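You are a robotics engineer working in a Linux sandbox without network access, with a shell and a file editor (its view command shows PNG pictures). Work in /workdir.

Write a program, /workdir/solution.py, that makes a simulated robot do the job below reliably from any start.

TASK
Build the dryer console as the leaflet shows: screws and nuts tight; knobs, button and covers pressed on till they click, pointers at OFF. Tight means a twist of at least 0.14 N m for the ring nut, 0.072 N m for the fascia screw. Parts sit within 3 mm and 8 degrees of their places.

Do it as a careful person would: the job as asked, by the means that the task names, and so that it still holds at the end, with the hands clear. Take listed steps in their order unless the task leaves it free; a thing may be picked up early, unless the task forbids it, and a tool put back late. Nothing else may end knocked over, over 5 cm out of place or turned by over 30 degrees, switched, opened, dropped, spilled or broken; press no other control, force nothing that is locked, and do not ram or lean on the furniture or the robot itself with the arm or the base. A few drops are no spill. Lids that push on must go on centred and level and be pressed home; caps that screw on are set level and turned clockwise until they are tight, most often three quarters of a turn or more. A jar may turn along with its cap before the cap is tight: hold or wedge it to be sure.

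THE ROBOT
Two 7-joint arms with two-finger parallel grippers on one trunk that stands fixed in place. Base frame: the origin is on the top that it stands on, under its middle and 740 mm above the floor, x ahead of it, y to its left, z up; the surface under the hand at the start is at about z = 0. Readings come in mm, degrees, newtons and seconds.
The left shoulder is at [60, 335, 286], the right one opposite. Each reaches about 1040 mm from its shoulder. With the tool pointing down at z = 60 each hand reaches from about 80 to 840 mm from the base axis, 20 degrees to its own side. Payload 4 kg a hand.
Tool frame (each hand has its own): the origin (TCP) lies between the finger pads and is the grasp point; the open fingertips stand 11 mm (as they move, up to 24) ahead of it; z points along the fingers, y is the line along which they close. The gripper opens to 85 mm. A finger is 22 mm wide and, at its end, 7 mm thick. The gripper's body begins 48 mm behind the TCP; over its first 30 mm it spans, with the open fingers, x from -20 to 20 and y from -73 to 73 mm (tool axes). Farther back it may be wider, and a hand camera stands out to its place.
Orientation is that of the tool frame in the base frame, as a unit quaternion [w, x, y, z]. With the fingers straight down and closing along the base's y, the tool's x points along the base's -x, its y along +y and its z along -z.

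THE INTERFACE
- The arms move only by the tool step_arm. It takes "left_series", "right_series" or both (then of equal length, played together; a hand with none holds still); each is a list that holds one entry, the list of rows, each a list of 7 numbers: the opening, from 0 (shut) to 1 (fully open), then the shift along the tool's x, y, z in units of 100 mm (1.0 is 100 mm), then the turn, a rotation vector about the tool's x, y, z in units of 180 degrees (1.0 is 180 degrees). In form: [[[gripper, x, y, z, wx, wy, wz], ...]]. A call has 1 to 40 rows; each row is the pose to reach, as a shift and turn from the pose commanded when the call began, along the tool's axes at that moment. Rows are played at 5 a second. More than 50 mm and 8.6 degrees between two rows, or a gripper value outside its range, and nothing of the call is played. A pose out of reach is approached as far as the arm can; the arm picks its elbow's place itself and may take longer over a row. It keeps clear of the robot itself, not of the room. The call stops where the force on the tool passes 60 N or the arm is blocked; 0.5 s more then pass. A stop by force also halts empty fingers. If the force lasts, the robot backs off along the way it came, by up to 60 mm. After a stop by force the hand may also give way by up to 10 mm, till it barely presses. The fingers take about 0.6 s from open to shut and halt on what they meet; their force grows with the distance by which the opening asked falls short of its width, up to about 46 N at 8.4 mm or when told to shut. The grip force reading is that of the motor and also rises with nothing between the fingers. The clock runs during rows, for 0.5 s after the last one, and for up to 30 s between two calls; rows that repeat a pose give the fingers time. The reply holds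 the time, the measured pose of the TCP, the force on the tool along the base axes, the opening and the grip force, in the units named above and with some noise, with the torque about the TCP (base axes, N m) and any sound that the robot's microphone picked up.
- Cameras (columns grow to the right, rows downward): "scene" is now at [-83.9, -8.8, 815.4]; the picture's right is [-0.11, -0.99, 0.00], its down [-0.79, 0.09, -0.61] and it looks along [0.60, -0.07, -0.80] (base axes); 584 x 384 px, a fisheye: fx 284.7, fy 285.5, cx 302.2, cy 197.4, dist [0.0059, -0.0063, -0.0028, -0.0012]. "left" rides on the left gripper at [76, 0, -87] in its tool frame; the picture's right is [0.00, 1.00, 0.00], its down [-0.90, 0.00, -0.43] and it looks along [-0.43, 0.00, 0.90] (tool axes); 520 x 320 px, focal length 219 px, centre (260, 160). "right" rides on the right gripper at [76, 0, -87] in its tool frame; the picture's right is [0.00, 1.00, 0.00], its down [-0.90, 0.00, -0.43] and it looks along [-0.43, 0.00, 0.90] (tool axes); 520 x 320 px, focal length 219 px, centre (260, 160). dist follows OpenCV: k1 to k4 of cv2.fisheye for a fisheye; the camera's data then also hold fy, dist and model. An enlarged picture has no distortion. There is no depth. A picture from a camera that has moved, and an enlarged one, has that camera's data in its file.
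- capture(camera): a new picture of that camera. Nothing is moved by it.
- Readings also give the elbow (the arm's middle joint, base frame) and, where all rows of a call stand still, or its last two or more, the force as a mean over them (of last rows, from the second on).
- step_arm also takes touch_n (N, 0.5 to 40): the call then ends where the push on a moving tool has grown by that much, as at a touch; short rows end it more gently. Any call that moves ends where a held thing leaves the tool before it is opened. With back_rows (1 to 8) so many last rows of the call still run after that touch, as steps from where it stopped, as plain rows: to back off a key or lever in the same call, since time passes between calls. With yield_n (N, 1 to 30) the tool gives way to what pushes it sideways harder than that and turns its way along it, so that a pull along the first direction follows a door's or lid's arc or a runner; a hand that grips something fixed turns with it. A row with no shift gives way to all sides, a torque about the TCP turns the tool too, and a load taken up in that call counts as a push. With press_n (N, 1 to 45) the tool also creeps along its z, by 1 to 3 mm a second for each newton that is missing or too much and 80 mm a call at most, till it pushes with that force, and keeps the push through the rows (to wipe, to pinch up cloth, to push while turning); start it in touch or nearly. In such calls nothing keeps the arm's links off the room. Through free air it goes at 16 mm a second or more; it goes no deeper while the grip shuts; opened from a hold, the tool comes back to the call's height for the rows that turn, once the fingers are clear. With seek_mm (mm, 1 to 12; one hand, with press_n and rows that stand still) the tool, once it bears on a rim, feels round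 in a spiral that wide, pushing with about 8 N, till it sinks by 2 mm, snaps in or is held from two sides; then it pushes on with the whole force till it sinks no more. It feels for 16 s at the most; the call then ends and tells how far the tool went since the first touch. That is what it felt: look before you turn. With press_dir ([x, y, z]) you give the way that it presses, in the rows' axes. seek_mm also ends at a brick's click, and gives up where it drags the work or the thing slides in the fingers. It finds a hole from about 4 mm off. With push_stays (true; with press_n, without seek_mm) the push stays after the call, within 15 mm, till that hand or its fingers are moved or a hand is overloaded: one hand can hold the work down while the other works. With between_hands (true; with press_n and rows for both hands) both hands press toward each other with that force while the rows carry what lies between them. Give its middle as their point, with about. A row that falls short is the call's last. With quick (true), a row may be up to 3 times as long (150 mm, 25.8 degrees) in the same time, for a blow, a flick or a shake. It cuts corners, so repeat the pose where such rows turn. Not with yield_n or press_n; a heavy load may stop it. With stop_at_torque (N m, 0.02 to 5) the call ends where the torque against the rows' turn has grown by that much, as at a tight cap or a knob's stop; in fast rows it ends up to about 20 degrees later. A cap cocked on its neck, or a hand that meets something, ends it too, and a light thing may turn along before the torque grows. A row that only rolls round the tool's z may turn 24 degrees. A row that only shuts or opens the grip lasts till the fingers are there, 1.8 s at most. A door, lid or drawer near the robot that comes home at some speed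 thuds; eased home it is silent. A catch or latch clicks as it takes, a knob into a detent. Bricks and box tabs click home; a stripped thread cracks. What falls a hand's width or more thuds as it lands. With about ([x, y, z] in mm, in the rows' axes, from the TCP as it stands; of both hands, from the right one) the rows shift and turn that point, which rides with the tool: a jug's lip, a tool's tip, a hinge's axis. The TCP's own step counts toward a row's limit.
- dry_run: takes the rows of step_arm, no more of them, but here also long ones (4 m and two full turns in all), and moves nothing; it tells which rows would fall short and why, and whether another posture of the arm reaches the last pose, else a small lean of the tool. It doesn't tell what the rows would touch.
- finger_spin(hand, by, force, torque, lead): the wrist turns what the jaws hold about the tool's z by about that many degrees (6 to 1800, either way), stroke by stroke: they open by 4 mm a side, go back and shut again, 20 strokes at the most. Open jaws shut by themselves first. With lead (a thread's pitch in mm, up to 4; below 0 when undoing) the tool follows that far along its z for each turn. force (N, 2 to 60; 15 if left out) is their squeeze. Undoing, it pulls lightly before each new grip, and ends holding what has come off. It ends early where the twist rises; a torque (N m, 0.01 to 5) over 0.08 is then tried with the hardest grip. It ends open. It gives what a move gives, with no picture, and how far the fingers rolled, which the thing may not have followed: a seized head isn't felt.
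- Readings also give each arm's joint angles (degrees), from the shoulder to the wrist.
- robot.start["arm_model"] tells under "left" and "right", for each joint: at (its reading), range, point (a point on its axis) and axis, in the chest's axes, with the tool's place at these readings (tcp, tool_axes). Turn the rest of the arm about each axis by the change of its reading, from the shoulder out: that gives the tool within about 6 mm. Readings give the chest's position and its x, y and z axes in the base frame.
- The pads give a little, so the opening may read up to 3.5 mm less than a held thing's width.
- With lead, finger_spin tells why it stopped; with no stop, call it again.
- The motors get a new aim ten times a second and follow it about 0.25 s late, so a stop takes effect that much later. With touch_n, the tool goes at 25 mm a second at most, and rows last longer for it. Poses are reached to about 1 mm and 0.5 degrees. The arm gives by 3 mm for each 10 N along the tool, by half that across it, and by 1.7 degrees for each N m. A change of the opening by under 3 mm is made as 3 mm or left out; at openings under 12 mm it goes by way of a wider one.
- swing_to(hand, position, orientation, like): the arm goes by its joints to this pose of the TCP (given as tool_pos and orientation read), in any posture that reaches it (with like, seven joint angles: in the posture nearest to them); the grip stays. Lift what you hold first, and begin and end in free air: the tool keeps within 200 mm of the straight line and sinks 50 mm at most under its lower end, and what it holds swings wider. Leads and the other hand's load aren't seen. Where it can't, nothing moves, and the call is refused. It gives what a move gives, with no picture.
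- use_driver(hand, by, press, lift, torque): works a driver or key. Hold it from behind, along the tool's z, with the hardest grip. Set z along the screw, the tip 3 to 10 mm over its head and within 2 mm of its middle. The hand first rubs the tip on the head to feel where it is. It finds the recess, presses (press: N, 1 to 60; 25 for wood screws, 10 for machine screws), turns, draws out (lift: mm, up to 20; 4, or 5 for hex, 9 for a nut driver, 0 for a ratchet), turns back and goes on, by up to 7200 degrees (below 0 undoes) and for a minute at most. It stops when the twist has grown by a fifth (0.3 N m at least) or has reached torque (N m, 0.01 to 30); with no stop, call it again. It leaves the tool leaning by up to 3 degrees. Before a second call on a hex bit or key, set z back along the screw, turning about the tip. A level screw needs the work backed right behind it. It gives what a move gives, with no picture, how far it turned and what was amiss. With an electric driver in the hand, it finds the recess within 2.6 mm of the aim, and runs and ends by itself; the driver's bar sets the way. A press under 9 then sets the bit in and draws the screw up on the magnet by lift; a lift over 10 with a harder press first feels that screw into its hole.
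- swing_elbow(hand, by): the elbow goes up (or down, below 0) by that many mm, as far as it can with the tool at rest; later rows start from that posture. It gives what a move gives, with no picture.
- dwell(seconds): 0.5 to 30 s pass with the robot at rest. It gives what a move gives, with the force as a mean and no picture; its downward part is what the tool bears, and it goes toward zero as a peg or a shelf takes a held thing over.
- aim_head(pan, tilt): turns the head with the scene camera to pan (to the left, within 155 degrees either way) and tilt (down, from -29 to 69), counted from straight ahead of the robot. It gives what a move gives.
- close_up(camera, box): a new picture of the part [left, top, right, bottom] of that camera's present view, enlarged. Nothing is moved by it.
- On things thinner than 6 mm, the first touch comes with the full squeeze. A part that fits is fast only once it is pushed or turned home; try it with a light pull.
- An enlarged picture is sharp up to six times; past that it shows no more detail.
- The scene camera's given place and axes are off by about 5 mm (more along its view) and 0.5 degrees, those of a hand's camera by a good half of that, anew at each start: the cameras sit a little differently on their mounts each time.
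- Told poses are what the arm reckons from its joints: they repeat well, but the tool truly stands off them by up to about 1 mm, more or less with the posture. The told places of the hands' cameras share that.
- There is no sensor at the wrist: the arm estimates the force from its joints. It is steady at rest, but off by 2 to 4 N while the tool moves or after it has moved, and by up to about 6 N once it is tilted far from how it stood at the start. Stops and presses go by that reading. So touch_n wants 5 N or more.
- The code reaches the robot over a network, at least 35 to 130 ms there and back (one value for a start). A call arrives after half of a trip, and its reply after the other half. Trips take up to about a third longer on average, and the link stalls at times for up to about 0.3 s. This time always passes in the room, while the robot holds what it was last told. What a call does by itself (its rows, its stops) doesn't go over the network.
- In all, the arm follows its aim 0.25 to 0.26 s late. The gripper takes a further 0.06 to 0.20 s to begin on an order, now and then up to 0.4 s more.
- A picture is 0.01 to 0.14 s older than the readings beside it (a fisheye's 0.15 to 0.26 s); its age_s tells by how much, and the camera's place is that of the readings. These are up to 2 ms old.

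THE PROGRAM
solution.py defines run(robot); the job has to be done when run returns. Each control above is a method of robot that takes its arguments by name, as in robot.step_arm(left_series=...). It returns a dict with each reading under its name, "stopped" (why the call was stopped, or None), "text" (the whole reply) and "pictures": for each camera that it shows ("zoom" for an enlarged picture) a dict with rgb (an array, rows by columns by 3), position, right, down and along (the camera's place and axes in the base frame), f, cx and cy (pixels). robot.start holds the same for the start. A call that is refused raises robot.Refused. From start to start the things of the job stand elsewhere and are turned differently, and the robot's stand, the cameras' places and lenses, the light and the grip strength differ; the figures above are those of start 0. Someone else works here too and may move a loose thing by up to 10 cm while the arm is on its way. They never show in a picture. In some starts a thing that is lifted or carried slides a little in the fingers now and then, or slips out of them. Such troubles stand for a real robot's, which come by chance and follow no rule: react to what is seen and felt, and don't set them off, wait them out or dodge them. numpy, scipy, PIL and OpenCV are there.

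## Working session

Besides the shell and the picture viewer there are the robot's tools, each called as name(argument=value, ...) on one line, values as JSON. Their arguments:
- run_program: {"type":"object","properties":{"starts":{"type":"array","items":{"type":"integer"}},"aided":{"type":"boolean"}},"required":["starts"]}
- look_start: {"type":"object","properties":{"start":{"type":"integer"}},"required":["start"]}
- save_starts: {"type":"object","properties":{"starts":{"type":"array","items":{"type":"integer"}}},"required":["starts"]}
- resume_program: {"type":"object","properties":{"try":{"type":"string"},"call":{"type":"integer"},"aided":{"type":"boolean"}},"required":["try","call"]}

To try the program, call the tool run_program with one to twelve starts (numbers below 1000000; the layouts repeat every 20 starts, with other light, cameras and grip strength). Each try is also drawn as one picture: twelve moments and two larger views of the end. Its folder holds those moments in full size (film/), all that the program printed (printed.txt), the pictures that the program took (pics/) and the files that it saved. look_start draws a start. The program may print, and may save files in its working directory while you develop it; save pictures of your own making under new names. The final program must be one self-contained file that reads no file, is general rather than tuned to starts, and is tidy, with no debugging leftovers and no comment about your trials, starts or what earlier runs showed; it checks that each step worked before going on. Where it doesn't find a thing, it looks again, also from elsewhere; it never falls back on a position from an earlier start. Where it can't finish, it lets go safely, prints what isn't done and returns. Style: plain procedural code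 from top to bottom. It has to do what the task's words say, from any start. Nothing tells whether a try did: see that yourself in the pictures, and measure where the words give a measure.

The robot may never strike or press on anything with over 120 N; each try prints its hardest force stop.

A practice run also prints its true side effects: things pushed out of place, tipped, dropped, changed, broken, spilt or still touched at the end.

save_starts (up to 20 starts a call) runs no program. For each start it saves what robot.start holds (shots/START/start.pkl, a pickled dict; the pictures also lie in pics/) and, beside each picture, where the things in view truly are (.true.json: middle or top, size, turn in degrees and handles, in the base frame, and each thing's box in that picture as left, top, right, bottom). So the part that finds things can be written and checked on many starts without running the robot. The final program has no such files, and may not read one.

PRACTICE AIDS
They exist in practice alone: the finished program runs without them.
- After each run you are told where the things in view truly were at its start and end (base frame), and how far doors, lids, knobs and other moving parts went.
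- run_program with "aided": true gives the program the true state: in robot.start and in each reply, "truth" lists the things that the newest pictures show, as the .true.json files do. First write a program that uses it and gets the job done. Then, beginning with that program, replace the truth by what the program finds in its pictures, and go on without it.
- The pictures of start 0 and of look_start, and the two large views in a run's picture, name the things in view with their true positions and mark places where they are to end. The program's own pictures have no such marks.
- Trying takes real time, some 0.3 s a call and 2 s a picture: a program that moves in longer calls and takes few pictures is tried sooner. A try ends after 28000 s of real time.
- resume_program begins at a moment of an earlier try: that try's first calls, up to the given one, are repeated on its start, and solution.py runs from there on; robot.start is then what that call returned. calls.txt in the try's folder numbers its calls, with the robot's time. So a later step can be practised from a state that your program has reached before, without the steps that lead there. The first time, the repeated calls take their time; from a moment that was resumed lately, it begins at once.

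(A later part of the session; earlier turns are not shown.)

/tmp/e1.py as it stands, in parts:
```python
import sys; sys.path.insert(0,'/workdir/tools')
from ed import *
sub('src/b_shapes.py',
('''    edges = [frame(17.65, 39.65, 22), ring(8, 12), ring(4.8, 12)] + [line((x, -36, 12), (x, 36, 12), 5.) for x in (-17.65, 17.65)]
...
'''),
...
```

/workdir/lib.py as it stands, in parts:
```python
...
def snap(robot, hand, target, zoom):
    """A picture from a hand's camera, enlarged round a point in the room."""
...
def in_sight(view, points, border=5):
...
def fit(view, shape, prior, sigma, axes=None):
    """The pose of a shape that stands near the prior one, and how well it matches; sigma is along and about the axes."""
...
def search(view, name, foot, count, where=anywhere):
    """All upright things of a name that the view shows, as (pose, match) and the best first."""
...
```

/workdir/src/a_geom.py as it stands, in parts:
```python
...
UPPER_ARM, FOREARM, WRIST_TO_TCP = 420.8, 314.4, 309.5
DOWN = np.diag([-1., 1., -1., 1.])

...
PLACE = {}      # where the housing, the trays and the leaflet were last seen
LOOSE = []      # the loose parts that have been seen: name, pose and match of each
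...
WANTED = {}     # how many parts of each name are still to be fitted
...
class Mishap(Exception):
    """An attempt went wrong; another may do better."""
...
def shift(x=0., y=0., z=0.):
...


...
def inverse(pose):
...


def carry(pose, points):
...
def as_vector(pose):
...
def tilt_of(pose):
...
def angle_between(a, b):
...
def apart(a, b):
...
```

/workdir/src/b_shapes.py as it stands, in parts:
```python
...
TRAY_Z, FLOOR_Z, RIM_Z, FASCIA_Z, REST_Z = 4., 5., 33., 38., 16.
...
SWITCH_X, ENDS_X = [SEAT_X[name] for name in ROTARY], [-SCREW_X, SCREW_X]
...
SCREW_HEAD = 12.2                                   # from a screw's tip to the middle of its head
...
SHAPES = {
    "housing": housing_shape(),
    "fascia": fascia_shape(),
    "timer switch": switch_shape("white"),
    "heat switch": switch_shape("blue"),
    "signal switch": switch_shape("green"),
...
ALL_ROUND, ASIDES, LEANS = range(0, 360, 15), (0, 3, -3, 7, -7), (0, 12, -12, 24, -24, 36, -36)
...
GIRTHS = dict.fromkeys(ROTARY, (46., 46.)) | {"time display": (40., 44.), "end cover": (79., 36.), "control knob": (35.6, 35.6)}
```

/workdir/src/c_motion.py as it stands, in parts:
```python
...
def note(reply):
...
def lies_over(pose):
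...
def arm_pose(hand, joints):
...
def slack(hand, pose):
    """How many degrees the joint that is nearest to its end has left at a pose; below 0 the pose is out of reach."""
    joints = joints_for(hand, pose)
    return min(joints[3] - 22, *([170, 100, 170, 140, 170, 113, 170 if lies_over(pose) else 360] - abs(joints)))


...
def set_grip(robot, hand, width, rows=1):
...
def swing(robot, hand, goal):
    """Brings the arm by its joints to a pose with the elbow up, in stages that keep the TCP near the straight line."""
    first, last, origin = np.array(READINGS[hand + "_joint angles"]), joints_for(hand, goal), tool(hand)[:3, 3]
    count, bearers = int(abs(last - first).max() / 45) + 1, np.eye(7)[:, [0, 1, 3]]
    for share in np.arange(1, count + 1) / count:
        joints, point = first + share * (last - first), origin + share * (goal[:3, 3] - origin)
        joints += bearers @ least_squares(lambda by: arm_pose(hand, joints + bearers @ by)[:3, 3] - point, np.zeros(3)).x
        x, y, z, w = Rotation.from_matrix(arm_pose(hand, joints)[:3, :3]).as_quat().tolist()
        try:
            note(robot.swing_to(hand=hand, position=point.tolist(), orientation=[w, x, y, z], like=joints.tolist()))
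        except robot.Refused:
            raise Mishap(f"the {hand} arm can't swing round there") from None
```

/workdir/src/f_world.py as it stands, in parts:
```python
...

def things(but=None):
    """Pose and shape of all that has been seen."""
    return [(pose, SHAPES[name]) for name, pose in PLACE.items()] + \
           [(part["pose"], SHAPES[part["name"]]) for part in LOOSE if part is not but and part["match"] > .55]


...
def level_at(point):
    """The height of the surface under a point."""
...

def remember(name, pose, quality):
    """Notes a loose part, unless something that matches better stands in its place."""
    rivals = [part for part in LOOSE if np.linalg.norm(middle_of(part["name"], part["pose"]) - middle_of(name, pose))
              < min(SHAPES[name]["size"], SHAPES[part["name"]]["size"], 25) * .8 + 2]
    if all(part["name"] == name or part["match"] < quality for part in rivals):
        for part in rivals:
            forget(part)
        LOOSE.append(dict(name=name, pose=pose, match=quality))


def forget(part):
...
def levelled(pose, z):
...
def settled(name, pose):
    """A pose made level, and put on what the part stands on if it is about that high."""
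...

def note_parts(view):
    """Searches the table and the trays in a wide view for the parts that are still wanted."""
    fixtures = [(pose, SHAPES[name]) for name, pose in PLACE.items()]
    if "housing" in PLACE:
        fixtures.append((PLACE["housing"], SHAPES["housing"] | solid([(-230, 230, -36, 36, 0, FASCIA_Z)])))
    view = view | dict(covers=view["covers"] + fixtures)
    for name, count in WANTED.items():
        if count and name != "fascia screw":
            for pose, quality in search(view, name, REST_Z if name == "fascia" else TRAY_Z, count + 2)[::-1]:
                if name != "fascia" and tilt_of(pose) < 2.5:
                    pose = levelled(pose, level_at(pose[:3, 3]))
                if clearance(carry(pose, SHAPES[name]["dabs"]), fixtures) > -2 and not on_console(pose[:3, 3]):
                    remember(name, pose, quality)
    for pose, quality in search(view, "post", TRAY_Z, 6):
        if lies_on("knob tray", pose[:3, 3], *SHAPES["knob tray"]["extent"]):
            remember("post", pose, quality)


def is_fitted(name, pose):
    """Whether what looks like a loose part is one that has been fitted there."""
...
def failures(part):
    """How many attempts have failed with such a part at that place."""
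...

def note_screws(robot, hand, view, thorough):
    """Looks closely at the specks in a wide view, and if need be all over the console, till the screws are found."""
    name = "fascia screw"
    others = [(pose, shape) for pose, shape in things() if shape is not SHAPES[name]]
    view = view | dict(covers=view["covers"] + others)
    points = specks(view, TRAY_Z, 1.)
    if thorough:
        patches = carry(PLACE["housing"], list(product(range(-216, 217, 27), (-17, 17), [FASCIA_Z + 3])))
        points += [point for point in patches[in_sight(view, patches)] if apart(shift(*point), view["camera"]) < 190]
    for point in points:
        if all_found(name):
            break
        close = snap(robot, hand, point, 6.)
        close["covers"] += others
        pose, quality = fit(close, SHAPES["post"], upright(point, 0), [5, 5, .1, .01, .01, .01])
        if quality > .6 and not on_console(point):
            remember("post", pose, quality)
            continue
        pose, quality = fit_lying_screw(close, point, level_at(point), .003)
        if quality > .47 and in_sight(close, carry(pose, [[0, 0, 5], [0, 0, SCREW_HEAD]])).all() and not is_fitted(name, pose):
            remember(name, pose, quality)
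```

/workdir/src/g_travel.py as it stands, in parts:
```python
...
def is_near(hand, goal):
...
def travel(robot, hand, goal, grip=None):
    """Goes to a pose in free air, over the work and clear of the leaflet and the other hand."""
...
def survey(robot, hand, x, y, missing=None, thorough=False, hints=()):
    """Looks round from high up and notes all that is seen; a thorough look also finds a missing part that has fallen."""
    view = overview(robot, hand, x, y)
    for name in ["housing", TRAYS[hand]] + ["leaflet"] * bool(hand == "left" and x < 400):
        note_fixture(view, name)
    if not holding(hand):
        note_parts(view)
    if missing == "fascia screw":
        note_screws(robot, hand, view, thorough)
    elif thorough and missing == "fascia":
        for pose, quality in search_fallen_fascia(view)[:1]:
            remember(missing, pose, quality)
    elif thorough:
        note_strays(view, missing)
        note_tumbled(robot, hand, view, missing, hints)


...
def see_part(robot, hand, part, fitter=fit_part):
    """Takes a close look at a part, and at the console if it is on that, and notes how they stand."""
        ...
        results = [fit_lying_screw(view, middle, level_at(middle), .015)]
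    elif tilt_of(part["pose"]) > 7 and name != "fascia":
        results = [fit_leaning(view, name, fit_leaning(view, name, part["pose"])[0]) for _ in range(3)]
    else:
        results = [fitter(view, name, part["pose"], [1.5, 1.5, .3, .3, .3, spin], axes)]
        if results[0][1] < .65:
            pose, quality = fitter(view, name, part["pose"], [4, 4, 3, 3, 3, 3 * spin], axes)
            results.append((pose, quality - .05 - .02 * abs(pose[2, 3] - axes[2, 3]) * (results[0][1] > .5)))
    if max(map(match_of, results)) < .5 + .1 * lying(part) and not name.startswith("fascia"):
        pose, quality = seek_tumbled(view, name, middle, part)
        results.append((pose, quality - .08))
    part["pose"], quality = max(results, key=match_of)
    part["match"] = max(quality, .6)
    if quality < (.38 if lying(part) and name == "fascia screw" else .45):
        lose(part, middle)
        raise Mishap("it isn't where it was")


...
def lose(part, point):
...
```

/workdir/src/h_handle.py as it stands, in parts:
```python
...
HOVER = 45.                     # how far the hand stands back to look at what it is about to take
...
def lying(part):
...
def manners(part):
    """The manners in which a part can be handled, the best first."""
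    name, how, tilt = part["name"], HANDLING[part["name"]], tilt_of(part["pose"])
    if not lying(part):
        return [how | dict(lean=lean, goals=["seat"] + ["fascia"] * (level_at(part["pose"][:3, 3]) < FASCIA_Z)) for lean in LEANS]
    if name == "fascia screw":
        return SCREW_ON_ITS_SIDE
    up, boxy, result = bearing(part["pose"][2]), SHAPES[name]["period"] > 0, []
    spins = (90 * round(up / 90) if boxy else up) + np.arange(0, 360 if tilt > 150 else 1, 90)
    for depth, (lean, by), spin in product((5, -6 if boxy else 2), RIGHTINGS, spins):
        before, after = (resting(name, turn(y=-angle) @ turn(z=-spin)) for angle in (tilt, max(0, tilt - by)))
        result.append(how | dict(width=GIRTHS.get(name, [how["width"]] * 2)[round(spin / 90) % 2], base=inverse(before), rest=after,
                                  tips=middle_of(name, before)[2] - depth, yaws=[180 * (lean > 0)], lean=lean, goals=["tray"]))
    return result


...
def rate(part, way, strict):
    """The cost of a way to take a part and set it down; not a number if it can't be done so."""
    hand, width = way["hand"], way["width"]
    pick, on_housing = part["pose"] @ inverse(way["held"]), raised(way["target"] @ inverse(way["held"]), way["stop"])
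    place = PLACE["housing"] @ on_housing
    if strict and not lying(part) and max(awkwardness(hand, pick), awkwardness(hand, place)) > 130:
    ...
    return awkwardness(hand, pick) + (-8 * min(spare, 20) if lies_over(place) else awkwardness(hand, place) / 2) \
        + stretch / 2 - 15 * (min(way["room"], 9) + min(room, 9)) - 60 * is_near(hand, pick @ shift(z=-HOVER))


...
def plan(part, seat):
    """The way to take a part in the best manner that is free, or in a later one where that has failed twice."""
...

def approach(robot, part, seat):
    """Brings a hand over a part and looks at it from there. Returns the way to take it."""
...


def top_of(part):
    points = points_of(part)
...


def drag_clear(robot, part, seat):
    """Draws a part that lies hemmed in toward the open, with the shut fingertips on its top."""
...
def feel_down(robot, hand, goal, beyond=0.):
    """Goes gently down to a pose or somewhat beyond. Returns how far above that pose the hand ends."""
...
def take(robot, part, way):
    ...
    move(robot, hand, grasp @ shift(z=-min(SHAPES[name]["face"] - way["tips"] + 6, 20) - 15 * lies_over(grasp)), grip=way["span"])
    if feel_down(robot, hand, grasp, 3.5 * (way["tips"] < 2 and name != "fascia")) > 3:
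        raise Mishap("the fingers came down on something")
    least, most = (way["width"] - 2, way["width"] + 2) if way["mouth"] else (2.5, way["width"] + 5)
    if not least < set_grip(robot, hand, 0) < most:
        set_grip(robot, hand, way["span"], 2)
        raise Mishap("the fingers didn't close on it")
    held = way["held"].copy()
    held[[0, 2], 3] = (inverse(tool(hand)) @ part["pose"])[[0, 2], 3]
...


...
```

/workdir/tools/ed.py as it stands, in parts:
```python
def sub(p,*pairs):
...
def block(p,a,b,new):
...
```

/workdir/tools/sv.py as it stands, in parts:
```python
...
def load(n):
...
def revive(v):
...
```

```bash
cd /workdir; sed -i "s#'src/b_shapes.py'#'b_shapes.py'#" /tmp/e1.py; python3 /tmp/e1.py; cat > /tmp/e2.py <<'E'
import sys; sys.path.insert(0,'/workdir/tools')
from ed import *
sub('a_geom.py',('''DOWN = np.diag''','''JOINT_ENDS = np.array([170., 100., 170., 140., 170., 113., 170.])
DOWN = np.diag'''))
sub('c_motion.py',
('''    return min(joints[3] - 22, *([170, 100, 170, 140, 170, 113, 170 if lies_over(pose) else 360] - abs(joints)))
''','''    return min(joints[3] - 22, *(JOINT_ENDS - abs(joints))[:7 if lies_over(pose) else 6])
'''),
('''        joints += bearers @ least_squares(lambda by: arm_pose(hand, joints + bearers @ by)[:3, 3] - point, np.zeros(3)).x
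        x, y, z, w = Rotation.from_matrix(arm_pose(hand, joints)[:3, :3]).as_quat().tolist()
        try:
            note(robot.swing_to(hand=hand, position=point.tolist(), orientation=[w, x, y, z], like=joints.tolist()))
        except robot.Refused:
            raise Mishap(f"the {hand} arm can't swing round there") from None
''','''
        def misses(by):
            angles = joints + bearers @ by
            return np.r_[(arm_pose(hand, angles)[:3, 3] - point) * [1, 1, 5], 100 * max(0, angles[3] - JOINT_ENDS[3])]

        joints = joints + bearers @ least_squares(misses, np.zeros(3)).x
        pose = arm_pose(hand, joints)
        x, y, z, w = Rotation.from_matrix(pose[:3, :3]).as_quat().tolist()
        try:
            note(robot.swing_to(hand=hand, position=pose[:3, 3].tolist(), orientation=[w, x, y, z], like=joints.tolist()))
        except robot.Refused:
            if share == 1:
                raise Mishap(f"the {hand} arm can't swing round there") from None
'''))
sub('f_world.py',
('''def things(but=None):
    """Pose and shape of all that has been seen."""
    return [(pose, SHAPES[name]) for name, pose in PLACE.items()] + \\
           [(part["pose"], SHAPES[part["name"]]) for part in LOOSE if part is not but and part["match"] > .55]
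''','''def is_credible(part):
    """Whether a part matched well enough; more is asked of it where there are more of its kind than the console has."""
    better = sum(other["name"] == part["name"] and other["match"] > part["match"] for other in LOOSE)
    return part["match"] > (.55 if better < WANTED.get(part["name"], 2) else .63)


def things(but=None):
    """Pose and shape of all that has been seen."""
    return [(pose, SHAPES[name]) for name, pose in PLACE.items()] + \\
           [(part["pose"], SHAPES[part["name"]]) for part in LOOSE if part is not but and is_credible(part)]
'''),
('''    view = view | dict(covers=view["covers"] + fixtures)
    for name, count in WANTED.items():
''','''    view = view | dict(covers=view["covers"] + fixtures)
    for part in [part for part in LOOSE if is_gone(view, part)]:
        forget(part)
    for name, count in WANTED.items():
'''),
('''def note_parts(view):
''','''def is_gone(view, part):
    """Whether a wide view shows the whole of a part's place, and not the part."""
    shape, view = SHAPES[part["name"]], view | dict(covers=view["covers"] + things(but=part))
    return len(shape["dabs"]) and in_sight(view, carry(part["pose"], shape["dabs"]), 60).all() \\
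        and fit(view, shape, part["pose"], [3, 3, 2, 2, 2, 2])[1] < .4


def note_parts(view):
'''),
('''                    remember(name, pose, quality)
    for pose, quality in search(view, "post"''','''                    remember(name, pose, quality)
                    if name == "fascia" and quality > .6 and abs(pose[2, 3] - REST_Z) < 6:
                        PLACE.setdefault("fascia rest", levelled(pose, 0.))
    for pose, quality in search(view, "post"'''),
('''    if thorough:
        patches = ''','''    if thorough:
        note_standing_screws(robot, hand, view)
        patches = '''),
('''def note_screws(''','''def note_standing_screws(robot, hand, view):
    """Looks closely at the fascia's holes for screws that have been left standing in them."""
    name = "fascia screw"
    for pose in (PLACE["housing"] @ shift(x, 0, RIM_Z) for x in ENDS_X):
        head = carry(pose, [0, 0, SCREW_HEAD])
        if in_sight(view, head[None])[0] and not is_fitted(name, pose):
            close = snap(robot, hand, head, 6.) | dict(covers=view["covers"])
            if fit(close, SHAPES[name], pose, [2.5, 2.5, 1, 1, 1, .01])[1] > .55:
                remember(name, pose, .7)


def note_screws('''))
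sub('g_travel.py',
('''    if max(map(match_of, results)) < .5 + .1 * lying(part) and not name.startswith("fascia"):
''','''    results = [(pose, quality - .04 * max(0, -3 - carry(pose, shape["edges"][:, :3])[:, 2].min())) for pose, quality in results]
    if max(map(match_of, results)) < .6 and not name.startswith("fascia"):
'''))
block('h_handle.py','def approach(','def top_of(','''def hover_for(part, way):
    return part["pose"] @ inverse(way["held"]) @ shift(z=-HOVER)


def approach(robot, part, seat):
    """Brings a hand over a part and looks at it from there. Returns the way to take it."""
    way = plan(part, seat)
    for _ in range(4):
        if way is None:
            if not failures(part):
                break
            drag_clear(robot, part, seat)
            way = plan(part, seat)
            continue
        expected = part["pose"]
        travel(robot, way["hand"], hover_for(part, way), way["span"])
        see_part(robot, way["hand"], part)
        if tilt_of(part["pose"]) < 2.5:
            part["pose"] = settled(part["name"], part["pose"])
        earlier, way = way, plan(part, seat)
        if way and is_near(way["hand"], hover_for(part, way)):
            return way
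        if apart(expected, part["pose"]) < 2.5 and angle_between(expected, part["pose"]) < 8:
            return earlier
    lose(part, part["pose"][:3, 3])
    raise Mishap("no grip on it is free")


''')
sub('h_handle.py',
('''- 60 * is_near(hand, pick @ shift(z=-HOVER))''','''- 60 * is_near(hand, hover_for(part, way))'''),
('''        return [how | dict(lean=lean, goals=["seat"] + ["fascia"] * (level_at(part["pose"][:3, 3]) < FASCIA_Z)) for lean in LEANS]
''','''        goals = ["seat"] + ["fascia"] * (level_at(part["pose"][:3, 3]) < FASCIA_Z)
        crosswise = [how | dict(width=GIRTHS[name][0], yaws=(0, 180), rest=np.eye(4), goals=["tray"])] if name in GIRTHS else []
        return [manner | dict(lean=lean) for manner in [how | dict(goals=goals), *crosswise] for lean in LEANS]
'''),
('''    if feel_down(robot, hand, grasp, 3.5 * (way["tips"] < 2 and name != "fascia")) > 3:
''','''    if feel_down(robot, hand, grasp, 1.3 if name == "fascia" else 3.5 * (way["tips"] < 2)) > (7 if "tray" in way["goals"] else 3):
'''),
('''    if not least < set_grip(robot, hand, 0) < most:
        set_grip(robot, hand, way["span"], 2)
        raise Mishap("the fingers didn't close on it")
''','''    for width in sorted({max(least - 7, 0), 0}, reverse=True):
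        if not least < set_grip(robot, hand, width) < most:
            set_grip(robot, hand, way["span"], 2)
            raise Mishap("the fingers didn't close on it")
'''))
E
python3 /tmp/e2.py; ./build.sh; python3 tools/chk.py; cat > /tmp/c4.py <<'E'
import sys,time; sys.path.insert(0,'/workdir/tools')
from sv import *
np.set_printoptions(precision=1,suppress=True,linewidth=170)
name='fascia screw'
for run in sorted(glob.glob('runs/03[3-9]_*')+glob.glob('runs/040_*')):
    import os,re
    if not os.path.exists(run+'/log.txt'): continue
    for m in re.finditer(r'speck (v\d+) \[([^]]*)\]',open(run+'/log.txt').read()):
        p=np.array(m[2].split(),float)
        if p[2]<38: continue
        v=revive(pickle.load(open(f'{run}/{m[1]}.pkl','rb')))
        if v['camera'][2,3]<250: continue
        H=[c[0] for c in v['covers'] if c[1].get('size')==235.][0]
        for x in ENDS_X:
            pose=H@shift(x,0,RIM_Z)
            if in_sight(v,carry(pose,[[0,0,SCREW_HEAD]]),40)[0]:
                q=fit(v,SHAPES[name],pose,[2.5,2.5,1,1,1,.01]); print(run,m[1],x,round(q[1],2),as_vector(inverse(pose)@q[0])[:3])
E
python3 /tmp/c4.py
```

```text
undefined set()
unused {'BY_ITS_SHANK', 'ANYHOW', 'run'}
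runs/033_start32 v068 212.0 0.18 [ 6.4  4.9 -0.6]
runs/033_start32 v069 212.0 0.17 [ 6.6  3.7 -0.6]
runs/033_start32 v082 -212.0 0.75 [ 1.7 -0.3 -0.1]
runs/033_start32 v083 -212.0 0.8 [ 1.7 -0.3 -0.2]
runs/033_start32 v084 -212.0 0.75 [ 1.6 -0.3 -0.2]
runs/033_start32 v085 -212.0 0.84 [ 1.6 -0.3 -0.2]
runs/033_start32 v086 -212.0 0.79 [ 1.6 -0.2 -0.2]
runs/033_start32 v087 -212.0 0.81 [ 1.7 -0.2 -0.2]
runs/033_start32 v116 -212.0 0.91 [-2.5 -0.8 -0.4]
runs/033_start32 v117 -212.0 0.91 [-2.6 -0.8 -0.3]
runs/033_start32 v118 -212.0 0.89 [-2.5 -0.8 -0.4]
runs/033_start32 v119 -212.0 0.91 [-2.6 -0.8 -0.3]
runs/033_start32 v120 -212.0 0.92 [-2.6 -0.8 -0.3]
runs/033_start32 v133 212.0 0.18 [ 5.9  5.  -0.5]
runs/033_start32 v134 212.0 0.18 [ 6.   5.  -0.5]
runs/033_start32 v135 212.0 0.18 [ 5.1  6.4 -0.5]
runs/033_start32 v136 212.0 0.18 [ 6.   4.7 -0.5]
runs/033_start32 v137 212.0 0.16 [ 5.7  4.  -0.5]
runs/033_start32 v150 212.0 0.22 [ 4.5 -2.5 -0.5]
runs/033_start32 v151 212.0 0.23 [ 4.5 -2.5 -0.5]
runs/033_start32 v173 212.0 0.18 [-0.4  4.5 -0.1]
runs/033_start32 v174 212.0 0.19 [-0.4  4.5 -0.1]
runs/033_start32 v175 212.0 0.2 [-0.3  5.2 -0.1]
runs/033_start32 v176 212.0 0.2 [-0.3  4.5 -0.1]
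runs/033_start32 v177 212.0 0.18 [-0.3  4.5 -0.1]
runs/033_start32 v178 212.0 0.21 [-0.4  4.8 -0.1]
runs/033_start32 v232 -212.0 0.85 [-2.   2.4 -0.2]
runs/033_start32 v233 -212.0 0.85 [-1.9  2.5 -0.2]
runs/033_start32 v234 -212.0 0.89 [-1.9  2.5 -0.1]
runs/033_start32 v273 212.0 0.17 [ 6.3  5.1 -0.6]
runs/033_start32 v274 212.0 0.18 [ 6.3  5.1 -0.6]
runs/033_start32 v287 -212.0 0.75 [ 1.8 -0.  -0.2]
runs/033_start32 v288 -212.0 0.67 [ 1.8 -0.  -0.2]
runs/033_start32 v289 -212.0 0.8 [ 1.8 -0.1 -0.2]
runs/033_start32 v290 -212.0 0.78 [ 1.8 -0.1 -0.2]
runs/033_start32 v291 -212.0 0.76 [ 1.8 -0.1 -0.1]
runs/033_start32 v292 -212.0 0.71 [ 1.8 -0.  -0.1]
runs/033_start32 v321 -212.0 0.94 [-2.  -0.7 -0.4]
runs/033_start32 v322 -212.0 0.95 [-2.  -0.7 -0.3]
runs/033_start32 v323 -212.0 0.91 [-2.1 -0.7 -0.3]
runs/033_start32 v324 -212.0 0.91 [-2.1 -0.7 -0.3]
runs/033_start32 v325 -212.0 0.92 [-2.  -0.7 -0.3]
runs/033_start32 v338 212.0 0.2 [ 5.8  5.  -0.5]
runs/033_start32 v339 212.0 0.19 [ 5.9  5.  -0.5]
runs/033_start32 v340 212.0 0.19 [ 5.8  5.  -0.5]
runs/033_start32 v341 212.0 0.18 [ 5.8  4.7 -0.5]
runs/033_start32 v342 212.0 0.17 [ 5.8  5.  -0.5]
runs/033_start32 v355 212.0 0.2 [ 4.7 -2.6 -0.5]
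runs/033_start32 v356 212.0 0.21 [ 4.6 -2.6 -0.5]
runs/033_start32 v378 212.0 0.18 [-0.4  4.6 -0.1]
runs/033_start32 v379 212.0 0.2 [-0.4  4.6 -0.1]
runs/033_start32 v380 212.0 0.16 [-0.4  4.7 -0.1]
runs/033_start32 v381 212.0 0.21 [-0.4  4.7 -0.1]
runs/033_start32 v382 212.0 0.19 [-0.4  4.7 -0.1]
runs/033_start32 v383 212.0 0.23 [-0.4  4.5 -0.1]
runs/033_start32 v437 -212.0 0.86 [-1.8  2.3 -0.2]
runs/033_start32 v438 -212.0 0.87 [-1.7  2.2 -0.2]
runs/033_start32 v439 -212.0 0.88 [-1.7  2.2 -0.2]
runs/033_start32 v479 -212.0 0.78 [ 3.4 -0.9 -0.3]
runs/033_start32 v480 -212.0 0.78 [ 3.3 -0.9 -0.4]
runs/033_start32 v481 -212.0 0.7 [ 3.5 -0.9 -0.4]
runs/033_start32 v482 -212.0 0.76 [ 3.4 -0.9 -0.4]
runs/033_start32 v505 212.0 0.21 [-5.1 -2.2 -0.6]
runs/033_start32 v518 -212.0 0.75 [ 1.7 -0.7 -0.1]
runs/033_start32 v519 -212.0 0.8 [ 1.7 -0.7 -0.2]
runs/033_start32 v520 -212.0 0.8 [ 1.7 -0.7 -0.1]
runs/033_start32 v521 -212.0 0.78 [ 1.8 -0.7 -0.1]
runs/033_start32 v522 -212.0 0.82 [ 1.7 -0.7 -0.2]
runs/033_start32 v523 -212.0 0.76 [ 1.8 -0.6 -0.1]
runs/033_start32 v552 -212.0 0.93 [-2.2 -1.2 -0.2]
runs/033_start32 v553 -212.0 0.86 [-2.2 -1.2 -0.3]
runs/033_start32 v554 -212.0 0.92 [-2.2 -1.2 -0.3]
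runs/033_start32 v555 -212.0 0.93 [-2.2 -1.2 -0.3]
runs/033_start32 v556 -212.0 0.9 [-2.1 -1.3 -0.3]
runs/033_start32 v569 212.0 0.18 [ 5.2  3.6 -0.4]
runs/033_start32 v570 212.0 0.18 [ 5.2  3.6 -0.4]
runs/033_start32 v571 212.0 0.18 [ 5.1  3.6 -0.4]
runs/033_start32 v572 212.0 0.18 [ 6.   1.6 -0.4]
runs/033_start32 v573 212.0 0.2 [ 6.   2.3 -0.4]
runs/033_start32 v586 212.0 0.21 [ 5.  -4.7 -0.7]
runs/033_start32 v587 212.0 0.23 [ 4.9 -4.8 -0.7]
runs/033_start32 v609 212.0 0.19 [ 3.4  2.1 -0.1]
runs/033_start32 v610 212.0 0.19 [ 0.3  1.9 -0.1]
runs/033_start32 v611 212.0 0.2 [ 0.4  1.8 -0.1]
runs/033_start32 v612 212.0 0.19 [ 2.8  3.  -0.1]
runs/033_start32 v613 212.0 0.18 [ 0.3  1.8 -0.1]
runs/033_start32 v614 212.0 0.17 [ 0.3  1.6 -0.1]
runs/033_start32 v668 -212.0 0.85 [-1.8  1.8 -0.2]
runs/033_start32 v669 -212.0 0.88 [-1.7  1.8 -0.2]
runs/033_start32 v670 -212.0 0.93 [-1.8  1.9 -0.1]
runs/033_start32 v720 212.0 0.2 [ 1.5 -0.8 -0. ]
runs/033_start32 v721 212.0 0.21 [-0.6  1.5 -0. ]
runs/033_start32 v722 212.0 0.2 [-0.6  1.5 -0. ]
runs/033_start32 v723 212.0 0.21 [-0.6  1.4 -0. ]
runs/033_start32 v724 212.0 0.19 [-0.5  1.5 -0. ]
runs/033_start32 v725 212.0 0.18 [-0.5  1.5 -0. ]
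runs/033_start32 v738 -212.0 0.79 [ 1.6 -1.  -0.2]
runs/033_start32 v739 -212.0 0.76 [ 1.6 -1.  -0.2]
runs/033_start32 v740 -212.0 0.73 [ 1.6 -1.1 -0.2]
runs/033_start32 v741 -212.0 0.79 [ 1.6 -1.1 -0.1]
runs/033_start32 v742 -212.0 0.69 [ 1.7 -1.  -0.2]
runs/033_start32 v743 -212.0 0.74 [ 1.6 -1.  -0.2]
runs/033_start32 v772 -212.0 0.93 [-2.3 -1.4 -0.3]
runs/033_start32 v773 -212.0 0.96 [-2.3 -1.4 -0.3]
runs/033_start32 v774 -212.0 0.94 [-2.3 -1.4 -0.3]
runs/033_start32 v775 -212.0 0.91 [-2.2 -1.4 -0.3]
runs/033_start32 v776 -212.0 0.92 [-2.2 -1.4 -0.3]
runs/033_start32 v789 212.0 0.19 [ 5.7  2.3 -0.4]
runs/033_start32 v790 212.0 0.19 [ 4.9  4.  -0.4]
runs/033_start32 v791 212.0 0.18 [ 4.7  3.9 -0.4]
runs/033_start32 v792 212.0 0.18 [ 4.8  4.  -0.4]
runs/033_start32 v793 212.0 0.18 [ 5.7  2.5 -0.4]
runs/033_start32 v806 212.0 0.23 [ 4.5 -4.2 -0.6]
runs/033_start32 v807 212.0 0.21 [ 4.5 -4.3 -0.6]
runs/033_start32 v829 212.0 0.21 [ 2.8  2.8 -0.1]
runs/033_start32 v830 212.0 0.19 [-0.2  2.3 -0.1]
runs/033_start32 v831 212.0 0.18 [ 2.7  3.  -0.1]
runs/033_start32 v832 212.0 0.17 [-0.3  2.3 -0.1]
runs/033_start32 v833 212.0 0.18 [-0.2  2.4 -0.1]
runs/033_start32 v834 212.0 0.19 [ 2.9  2.6 -0.1]
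runs/033_start32 v888 -212.0 0.86 [-1.9  1.5 -0.2]
runs/033_start32 v889 -212.0 0.9 [-2.   1.6 -0.2]
runs/033_start32 v890 -212.0 0.87 [-2.   1.5 -0.2]
runs/033_start32 v944 212.0 0.2 [-1.4  0.4 -0.1]
runs/033_start32 v945 212.0 0.17 [-3.3 -2.1 -0.2]
runs/033_start32 v946 212.0 0.17 [-3.3 -0.4 -0.2]
runs/033_start32 v947 212.0 0.2 [-1.6  0.4 -0.1]
runs/033_start32 v948 212.0 0.19 [-1.4  0.4 -0.1]
runs/033_start32 v949 212.0 0.19 [-3.3 -0.4 -0.2]
runs/033_start32 v962 -212.0 0.77 [ 1.4 -0.8 -0.2]
runs/033_start32 v963 -212.0 0.78 [ 1.4 -0.7 -0.2]
runs/033_start32 v964 -212.0 0.78 [ 1.4 -0.8 -0.2]
runs/033_start32 v965 -212.0 0.8 [ 1.4 -0.7 -0.2]
runs/033_start32 v966 -212.0 0.82 [ 1.4 -0.8 -0.2]
runs/033_start32 v967 -212.0 0.78 [ 1.4 -0.7 -0.1]
runs/033_start32 v996 -212.0 0.94 [-2.6 -1.2 -0.4]
runs/033_start32 v997 -212.0 0.93 [-2.6 -1.2 -0.4]
runs/033_start32 v998 -212.0 0.92 [-2.6 -1.2 -0.4]
runs/033_start32 v999 -212.0 0.94 [-2.6 -1.2 -0.4]
runs/033_start32 v1000 -212.0 0.9 [-2.6 -1.2 -0.3]
runs/033_start32 v1013 212.0 0.19 [ 5.8  2.2 -0.4]
runs/033_start32 v1014 212.0 0.18 [ 4.8  3.5 -0.4]
runs/033_start32 v1015 212.0 0.17 [ 4.8  3.5 -0.4]
runs/033_start32 v1016 212.0 0.17 [ 4.7  3.6 -0.4]
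runs/033_start32 v1017 212.0 0.17 [ 5.7  2.2 -0.4]
runs/033_start32 v1030 212.0 0.22 [ 4.8 -5.4 -0.7]
runs/033_start32 v1031 212.0 0.21 [ 5.8 -4.6 -0.7]
runs/033_start32 v1053 212.0 0.21 [-0.3  1.7 -0.1]
runs/033_start32 v1054 212.0 0.2 [ 2.9  1.8 -0.1]
runs/033_start32 v1055 212.0 0.21 [-0.2  1.7 -0.1]
runs/033_start32 v1056 212.0 0.21 [-0.2  1.8 -0.1]
runs/033_start32 v1057 212.0 0.16 [-0.2  1.7 -0.1]
runs/033_start32 v1058 212.0 0.2 [-0.3  1.7 -0.1]
runs/033_start32 v1112 -212.0 0.85 [-2.4  1.9 -0.2]
runs/033_start32 v1113 -212.0 0.83 [-2.4  1.9 -0.2]
runs/033_start32 v1114 -212.0 0.85 [-2.4  1.9 -0.3]
runs/033_start32 v1153 212.0 0.19 [ 6.3  2.6 -0.5]
runs/033_start32 v1154 212.0 0.18 [ 6.5  2.3 -0.6]
runs/033_start32 v1167 -212.0 0.78 [ 1.3 -0.9 -0.2]
runs/033_start32 v1168 -212.0 0.74 [ 1.4 -0.8 -0.2]
runs/033_start32 v1169 -212.0 0.78 [ 1.4 -0.9 -0.2]
runs/033_start32 v1170 -212.0 0.79 [ 1.4 -0.9 -0.2]
runs/033_start32 v1171 -212.0 0.77 [ 1.4 -0.8 -0.2]
runs/033_start32 v1172 -212.0 0.71 [ 1.4 -0.8 -0.1]
runs/033_start32 v1201 -212.0 0.91 [-2.7 -1.2 -0.3]
runs/033_start32 v1202 -212.0 0.94 [-2.6 -1.2 -0.4]
runs/033_start32 v1203 -212.0 0.92 [-2.6 -1.2 -0.4]
runs/033_start32 v1204 -212.0 0.89 [-2.6 -1.2 -0.4]
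runs/033_start32 v1205 -212.0 0.91 [-2.6 -1.2 -0.3]
runs/033_start32 v1218 212.0 0.19 [ 5.2  3.5 -0.4]
runs/033_start32 v1219 212.0 0.17 [ 4.5  3.6 -0.4]
runs/033_start32 v1220 212.0 0.18 [ 5.2  3.6 -0.4]
runs/033_start32 v1221 212.0 0.19 [ 6.1  2.  -0.4]
runs/033_start32 v1222 212.0 0.17 [ 5.3  3.5 -0.4]
runs/033_start32 v1235 212.0 0.23 [ 4.7 -5.3 -0.7]
runs/033_start32 v1236 212.0 0.21 [ 5.8 -4.4 -0.7]
runs/033_start32 v1258 212.0 0.17 [-0.2  1.7 -0.1]
runs/033_start32 v1259 212.0 0.18 [-0.1  1.9 -0.1]
runs/033_start32 v1260 212.0 0.19 [-0.2  2.1 -0.1]
runs/033_start32 v1261 212.0 0.19 [ 2.9  2.2 -0.1]
runs/033_start32 v1262 212.0 0.19 [-0.1  1.8 -0.1]
runs/033_start32 v1263 212.0 0.21 [-0.1  2.2 -0.1]
runs/033_start32 v1317 -212.0 0.9 [-2.2  1.9 -0.2]
runs/033_start32 v1318 -212.0 0.89 [-2.1  1.9 -0.2]
runs/033_start32 v1319 -212.0 0.86 [-2.1  1.9 -0.3]
runs/033_start32 v1357 -212.0 0.81 [ 0.5 -0.1  0.1]
runs/033_start32 v1358 -212.0 0.78 [ 0.5 -0.1  0.1]
runs/033_start32 v1359 -212.0 0.8 [ 0.5 -0.1  0.1]
runs/033_start32 v1360 -212.0 0.8 [ 0.5 -0.1  0.2]
runs/033_start32 v1361 -212.0 0.83 [ 0.5 -0.   0.2]
runs/033_start32 v1362 -212.0 0.78 [ 0.6 -0.1  0.1]
runs/033_start32 v1410 -212.0 0.88 [ 4.3  2.1 -0.5]
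runs/033_start32 v1433 212.0 0.19 [-4.3  3.9 -0.6]
runs/033_start32 v1434 212.0 0.19 [-4.4  3.9 -0.6]
runs/033_start32 v1478 -212.0 0.91 [ 2.7  2.1 -0.1]
runs/033_start32 v1479 -212.0 0.92 [ 2.7  2.1 -0.1]
runs/033_start32 v1480 -212.0 0.89 [ 2.7  2.1 -0.1]
runs/033_start32 v1481 -212.0 0.88 [ 2.7  2.1 -0.1]
runs/033_start32 v1482 -212.0 0.9 [ 2.7  2.  -0.1]
runs/033_start32 v1483 -212.0 0.91 [ 2.7  2.1 -0.1]
runs/033_start32 v1512 -212.0 0.79 [-1.  -2.2 -0.3]
runs/033_start32 v1513 -212.0 0.78 [-1.  -2.3 -0.3]
runs/033_start32 v1514 -212.0 0.74 [-1.  -2.3 -0.3]
runs/033_start32 v1515 -212.0 0.74 [-1.  -2.2 -0.4]
runs/033_start32 v1516 -212.0 0.68 [-1.  -2.3 -0.3]
runs/033_start32 v1567 212.0 0.19 [-0.7  0.  -0. ]
runs/033_start32 v1568 212.0 0.17 [-0.6  0.  -0. ]
runs/033_start32 v1569 212.0 0.22 [ 0.6  2.9 -0. ]
runs/033_start32 v1570 212.0 0.19 [-0.9  3.1 -0.1]
runs/033_start32 v1571 212.0 0.17 [-0.8  3.2 -0.1]
runs/033_start32 v1572 212.0 0.2 [-0.7  0.1 -0. ]
runs/033_start32 v1625 -212.0 0.87 [ 4.5  2.3 -0.5]
runs/033_start32 v1648 212.0 0.19 [-4.2  4.  -0.6]
runs/033_start32 v1649 212.0 0.19 [-4.2  3.9 -0.5]
runs/033_start32 v1693 -212.0 0.89 [ 2.6  2.4 -0.1]
runs/033_start32 v1694 -212.0 0.92 [ 2.6  2.4 -0.2]
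runs/033_start32 v1695 -212.0 0.9 [ 2.6  2.4 -0.1]
runs/033_start32 v1696 -212.0 0.92 [ 2.6  2.4 -0.1]
runs/033_start32 v1697 -212.0 0.88 [ 2.6  2.4 -0. ]
runs/033_start32 v1698 -212.0 0.9 [ 2.6  2.3 -0.2]
runs/033_start32 v1727 -212.0 0.72 [-1.1 -2.5 -0.4]
runs/033_start32 v1728 -212.0 0.76 [-1.1 -2.4 -0.3]
runs/033_start32 v1729 -212.0 0.76 [-1.1 -2.4 -0.4]
runs/033_start32 v1730 -212.0 0.68 [-1.1 -2.4 -0.4]
runs/033_start32 v1731 -212.0 0.74 [-1.2 -2.4 -0.4]
runs/033_start32 v1782 212.0 0.22 [-0.3  0.1 -0. ]
runs/033_start32 v1783 212.0 0.22 [ 0.6  3.2 -0. ]
runs/033_start32 v1784 212.0 0.18 [-1.3  0.4 -0. ]
runs/033_start32 v1785 212.0 0.2 [-0.4  0.2 -0. ]
runs/033_start32 v1786 212.0 0.19 [-1.3  0.5 -0.1]
runs/033_start32 v1787 212.0 0.2 [-0.6  0.2 -0. ]
runs/033_start32 v1829 212.0 0.18 [-2.8  1.1 -0.1]
runs/033_start32 v1830 212.0 0.18 [-2.9  1.1 -0.1]
runs/033_start32 v1831 212.0 0.18 [-2.9  1.1 -0.1]
runs/033_start32 v1832 212.0 0.17 [-2.9  1.2 -0.1]
runs/033_start32 v1833 212.0 0.17 [-2.8 -0.7 -0.1]
runs/033_start32 v1834 212.0 0.19 [-0.9 -1.3 -0. ]
runs/033_start32 v1871 -212.0 0.87 [ 4.2  2.3 -0.5]
runs/033_start32 v1894 212.0 0.2 [-4.8  3.7 -0.6]
runs/033_start32 v1895 212.0 0.19 [-4.8  3.7 -0.6]
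runs/033_start32 v1939 -212.0 0.93 [ 2.3  1.8 -0.2]
runs/033_start32 v1940 -212.0 0.9 [ 2.3  1.8 -0.1]
runs/033_start32 v1941 -212.0 0.9 [ 2.3  1.8 -0.1]
runs/033_start32 v1942 -212.0 0.88 [ 2.4  1.7 -0.1]
runs/033_start32 v1943 -212.0 0.88 [ 2.4  1.7 -0.1]
runs/033_start32 v1944 -212.0 0.9 [ 2.3  1.8 -0.1]
runs/033_start32 v1973 -212.0 0.79 [-1.4 -3.2 -0.4]
runs/033_start32 v1974 -212.0 0.72 [-1.5 -3.2 -0.3]
runs/033_start32 v1975 -212.0 0.79 [-1.4 -3.2 -0.5]
runs/033_start32 v1976 -212.0 0.74 [-1.4 -3.1 -0.5]
runs/033_start32 v1977 -212.0 0.73 [-1.3 -3.2 -0.4]
runs/033_start32 v2028 212.0 0.2 [ 0.1  2.4 -0. ]
runs/033_start32 v2029 212.0 0.21 [ 0.1  2.3 -0. ]
runs/033_start32 v2030 212.0 0.17 [-0.9 -0.6 -0. ]
runs/033_start32 v2031 212.0 0.19 [-0.9 -0.7 -0. ]
runs/033_start32 v2032 212.0 0.21 [-0.7 -0.7 -0. ]
runs/033_start32 v2033 212.0 0.19 [-1.4  2.4 -0.1]
runs/033_start32 v2059 -212.0 0.7 [ 3.5  0.7 -0.3]
runs/033_start32 v2060 -212.0 0.71 [ 3.4  0.6 -0.4]
runs/033_start32 v2061 -212.0 0.75 [ 3.6  0.7 -0.3]
runs/033_start32 v2062 -212.0 0.75 [ 3.4  0.7 -0.3]
runs/033_start32 v2085 212.0 0.2 [-4.8 -1.1 -0.5]
runs/033_start32 v2086 212.0 0.21 [-5.1  0.3 -0.6]
runs/033_start32 v2123 -212.0 0.88 [ 4.   2.5 -0.4]
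runs/033_start32 v2146 212.0 0.2 [-4.   3.5 -0.5]
runs/033_start32 v2147 212.0 0.19 [-3.8  3.8 -0.5]
runs/033_start32 v2191 -212.0 0.85 [ 2.   2.3 -0.1]
runs/033_start32 v2192 -212.0 0.87 [ 2.1  2.2 -0.1]
runs/033_start32 v2193 -212.0 0.9 [ 2.   2.3 -0.1]
runs/033_start32 v2194 -212.0 0.91 [ 2.1  2.2 -0. ]
runs/033_start32 v2195 -212.0 0.87 [ 2.   2.2 -0.1]
runs/033_start32 v2196 -212.0 0.92 [ 2.1  2.2 -0.1]
runs/033_start32 v2225 -212.0 0.83 [-1.1 -1.9 -0.3]
runs/033_start32 v2226 -212.0 0.79 [-1.2 -1.9 -0.3]
runs/033_start32 v2227 -212.0 0.77 [-1.1 -1.9 -0.3]
runs/033_start32 v2228 -212.0 0.76 [-1.1 -1.9 -0.3]
runs/033_start32 v2229 -212.0 0.78 [-1.1 -1.9 -0.3]
runs/033_start32 v2280 212.0 0.19 [-0.8 -0.5 -0. ]
runs/033_start32 v2281 212.0 0.19 [-1.5 -0.3 -0.1]
runs/033_start32 v2282 212.0 0.19 [-0.7 -0.5 -0. ]
runs/033_start32 v2283 212.0 0.19 [-0.9 -0.5 -0. ]
runs/033_start32 v2284 212.0 0.2 [-0.8 -0.5 -0. ]
runs/033_start32 v2285 212.0 0.17 [-0.8 -0.4 -0. ]
runs/033_start32 v2310 -212.0 0.68 [ 3.3  0.3 -0.3]
runs/033_start32 v2311 -212.0 0.71 [ 3.2  0.3 -0.3]
runs/033_start32 v2312 -212.0 0.75 [ 3.4  0.3 -0.3]
runs/033_start32 v2335 212.0 0.2 [-4.6 -1.6 -0.5]
runs/033_start32 v2395 212.0 0.19 [-4.   3.8 -0.5]
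runs/033_start32 v2396 212.0 0.2 [-4.   3.8 -0.5]
runs/033_start32 v2440 -212.0 0.91 [ 2.3  2.2 -0.1]
runs/033_start32 v2441 -212.0 0.9 [ 2.4  2.2 -0.1]
runs/033_start32 v2442 -212.0 0.89 [ 2.4  2.2 -0.1]
runs/033_start32 v2443 -212.0 0.86 [ 2.3  2.2 -0.1]
runs/033_start32 v2444 -212.0 0.87 [2.4 2.3 0. ]
runs/033_start32 v2445 -212.0 0.93 [ 2.4  2.3 -0. ]
runs/033_start32 v2474 -212.0 0.66 [-1.1 -2.1 -0.3]
runs/033_start32 v2475 -212.0 0.78 [-1.2 -2.1 -0.3]
runs/033_start32 v2476 -212.0 0.73 [-1.1 -2.2 -0.3]
runs/033_start32 v2477 -212.0 0.78 [-1.1 -2.1 -0.4]
runs/033_start32 v2478 -212.0 0.73 [-1.1 -2.1 -0.2]
runs/033_start32 v2479 -212.0 0.75 [-1.1 -2.1 -0.3]
runs/033_start32 v2530 212.0 0.19 [-0.6 -0.2 -0. ]
runs/033_start32 v2531 212.0 0.19 [-1.  -0.1 -0. ]
runs/033_start32 v2532 212.0 0.2 [-1.  -0.1 -0. ]
runs/033_start32 v2533 212.0 0.21 [-1.1 -0.1 -0. ]
runs/033_start32 v2534 212.0 0.21 [-1.  -0.1 -0. ]
runs/033_start32 v2535 212.0 0.22 [-0.3 -0.4 -0. ]
runs/038_start46 v072 212.0 0.19 [-1.5  1.2 -0.1]
runs/038_start46 v073 212.0 0.19 [-0.5 -1.9 -0. ]
runs/038_start46 v074 212.0 0.2 [-0.5 -1.9 -0. ]
runs/038_start46 v075 212.0 0.19 [-1.3  1.2 -0.1]
runs/038_start46 v076 212.0 0.19 [-0.5 -1.9 -0. ]
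runs/038_start46 v077 212.0 0.19 [-0.5 -1.9 -0. ]
runs/038_start46 v210 -212.0 0.53 [ 3.3 -1.3 -0.3]
runs/038_start46 v211 -212.0 0.68 [ 3.3 -1.4 -0.3]
runs/038_start46 v212 -212.0 0.69 [ 3.3 -1.4 -0.3]
runs/038_start46 v213 -212.0 0.71 [ 3.3 -1.4 -0.3]
runs/038_start46 v214 -212.0 0.63 [ 3.3 -1.3 -0.3]
runs/038_start46 v215 -212.0 0.68 [ 3.2 -1.4 -0.4]
runs/038_start46 v246 -212.0 0.73 [ 0.5 -3.6 -0.4]
runs/038_start46 v247 -212.0 0.69 [ 0.5 -3.5 -0.4]
runs/038_start46 v248 -212.0 0.73 [ 0.5 -3.6 -0.4]
runs/038_start46 v249 -212.0 0.7 [ 0.4 -3.5 -0.4]
runs/038_start46 v250 -212.0 0.76 [ 0.5 -3.5 -0.4]
runs/038_start46 v263 212.0 0.18 [ 3.6  2.9 -0.4]
runs/038_start46 v264 212.0 0.18 [ 3.7  2.9 -0.4]
runs/038_start46 v265 212.0 0.19 [ 3.7  2.8 -0.4]
runs/038_start46 v297 212.0 0.21 [-0.7  2.2 -0.1]
runs/038_start46 v298 212.0 0.19 [ 1.5  0.3 -0. ]
runs/038_start46 v299 212.0 0.19 [ 1.5  0.4 -0.1]
runs/038_start46 v300 212.0 0.21 [ 1.5  0.3 -0. ]
runs/038_start46 v301 212.0 0.19 [ 1.7  0.6 -0. ]
runs/038_start46 v302 212.0 0.2 [ 1.5  0.4 -0. ]
runs/038_start46 v325 212.0 0.21 [-2.3 -5.3 -0.6]
runs/038_start46 v326 212.0 0.2 [-2.7 -5.  -0.7]
runs/038_start46 v351 -212.0 0.84 [-0.1 -1.1  0.1]
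runs/038_start46 v352 -212.0 0.91 [-0.1 -1.1  0.3]
runs/038_start46 v353 -212.0 0.87 [-0.1 -1.1  0.3]
runs/038_start46 v354 -212.0 0.89 [-0.2 -1.1  0.2]
runs/038_start46 v355 -212.0 0.93 [-0.1 -1.1  0.2]
runs/038_start46 v356 -212.0 0.88 [-0.1 -1.1  0.2]
runs/038_start52 v072 212.0 0.19 [-0.3 -2.2 -0. ]
runs/038_start52 v073 212.0 0.18 [-0.4 -2.2 -0. ]
runs/038_start52 v074 212.0 0.17 [-1.2  1.  -0.1]
runs/038_start52 v075 212.0 0.19 [-1.3  0.9 -0. ]
runs/038_start52 v076 212.0 0.18 [-0.3 -2.2 -0. ]
runs/038_start52 v077 212.0 0.19 [-1.3  0.9 -0.1]
runs/038_start52 v218 -212.0 0.66 [ 1.3  0.4 -0.2]
runs/038_start52 v219 -212.0 0.72 [ 2.   0.2 -0.2]
runs/038_start52 v220 -212.0 0.69 [ 2.   0.2 -0.3]
runs/038_start52 v221 -212.0 0.71 [ 2.   0.3 -0.2]
runs/038_start52 v222 -212.0 0.66 [ 2.   0.2 -0.2]
runs/038_start52 v223 -212.0 0.66 [ 1.4  0.4 -0.1]
runs/038_start52 v252 -212.0 0.91 [-2.1 -0.7 -0.3]
runs/038_start52 v253 -212.0 0.93 [-2.1 -0.7 -0.3]
runs/038_start52 v254 -212.0 0.88 [-2.1 -0.7 -0.3]
runs/038_start52 v255 -212.0 0.9 [-2.1 -0.7 -0.3]
runs/038_start52 v256 -212.0 0.9 [-2.1 -0.7 -0.3]
runs/038_start52 v269 212.0 0.16 [ 4.   4.5 -0.4]
runs/038_start52 v270 212.0 0.17 [ 4.8  2.3 -0.4]
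runs/038_start52 v271 212.0 0.16 [ 4.9  3.2 -0.4]
runs/038_start52 v272 212.0 0.16 [ 4.   4.5 -0.4]
runs/038_start52 v273 212.0 0.18 [ 5.   3.1 -0.4]
runs/038_start52 v286 212.0 0.2 [ 4.6 -2.9 -0.5]
runs/038_start52 v287 212.0 0.19 [ 3.6 -3.9 -0.5]
runs/038_start52 v309 212.0 0.22 [-0.9  3.1 -0.1]
runs/038_start52 v310 212.0 0.19 [-0.9  3.1 -0.1]
runs/038_start52 v311 212.0 0.19 [-0.9  3.  -0.1]
runs/038_start52 v312 212.0 0.2 [-0.9  3.  -0.1]
runs/038_start52 v313 212.0 0.19 [-0.9  3.  -0.1]
runs/038_start52 v314 212.0 0.22 [-0.9  3.  -0.1]
runs/038_start52 v370 -212.0 0.87 [-2.2  2.6 -0.3]
runs/038_start52 v371 -212.0 0.82 [-2.1  2.6 -0.3]
runs/038_start52 v372 -212.0 0.8 [-2.2  2.5 -0.3]
runs/040_start54 v137 -212.0 0.87 [ 2.9 -3.8  0.3]
runs/040_start54 v138 -212.0 0.82 [ 2.9 -3.8  0.2]
runs/040_start54 v139 -212.0 0.82 [ 2.9 -3.8  0.3]
runs/040_start54 v140 -212.0 0.84 [ 2.9 -3.8  0.3]
runs/040_start54 v141 -212.0 0.81 [ 3.  -3.8  0.3]
runs/040_start54 v142 -212.0 0.75 [ 2.9 -3.8  0.1]
runs/040_start66 v100 212.0 0.14 [ 1.6  2.4 -0.1]
runs/040_start66 v101 212.0 0.19 [-1.2  4.1 -0.2]
runs/040_start66 v102 212.0 0.21 [ 1.7  3.1 -0.2]
runs/040_start66 v103 212.0 0.21 [ 1.7  3.  -0.2]
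runs/040_start66 v104 212.0 0.2 [-1.1  4.3 -0.2]
runs/040_start66 v105 212.0 0.15 [ 1.7  3.  -0.1]
```

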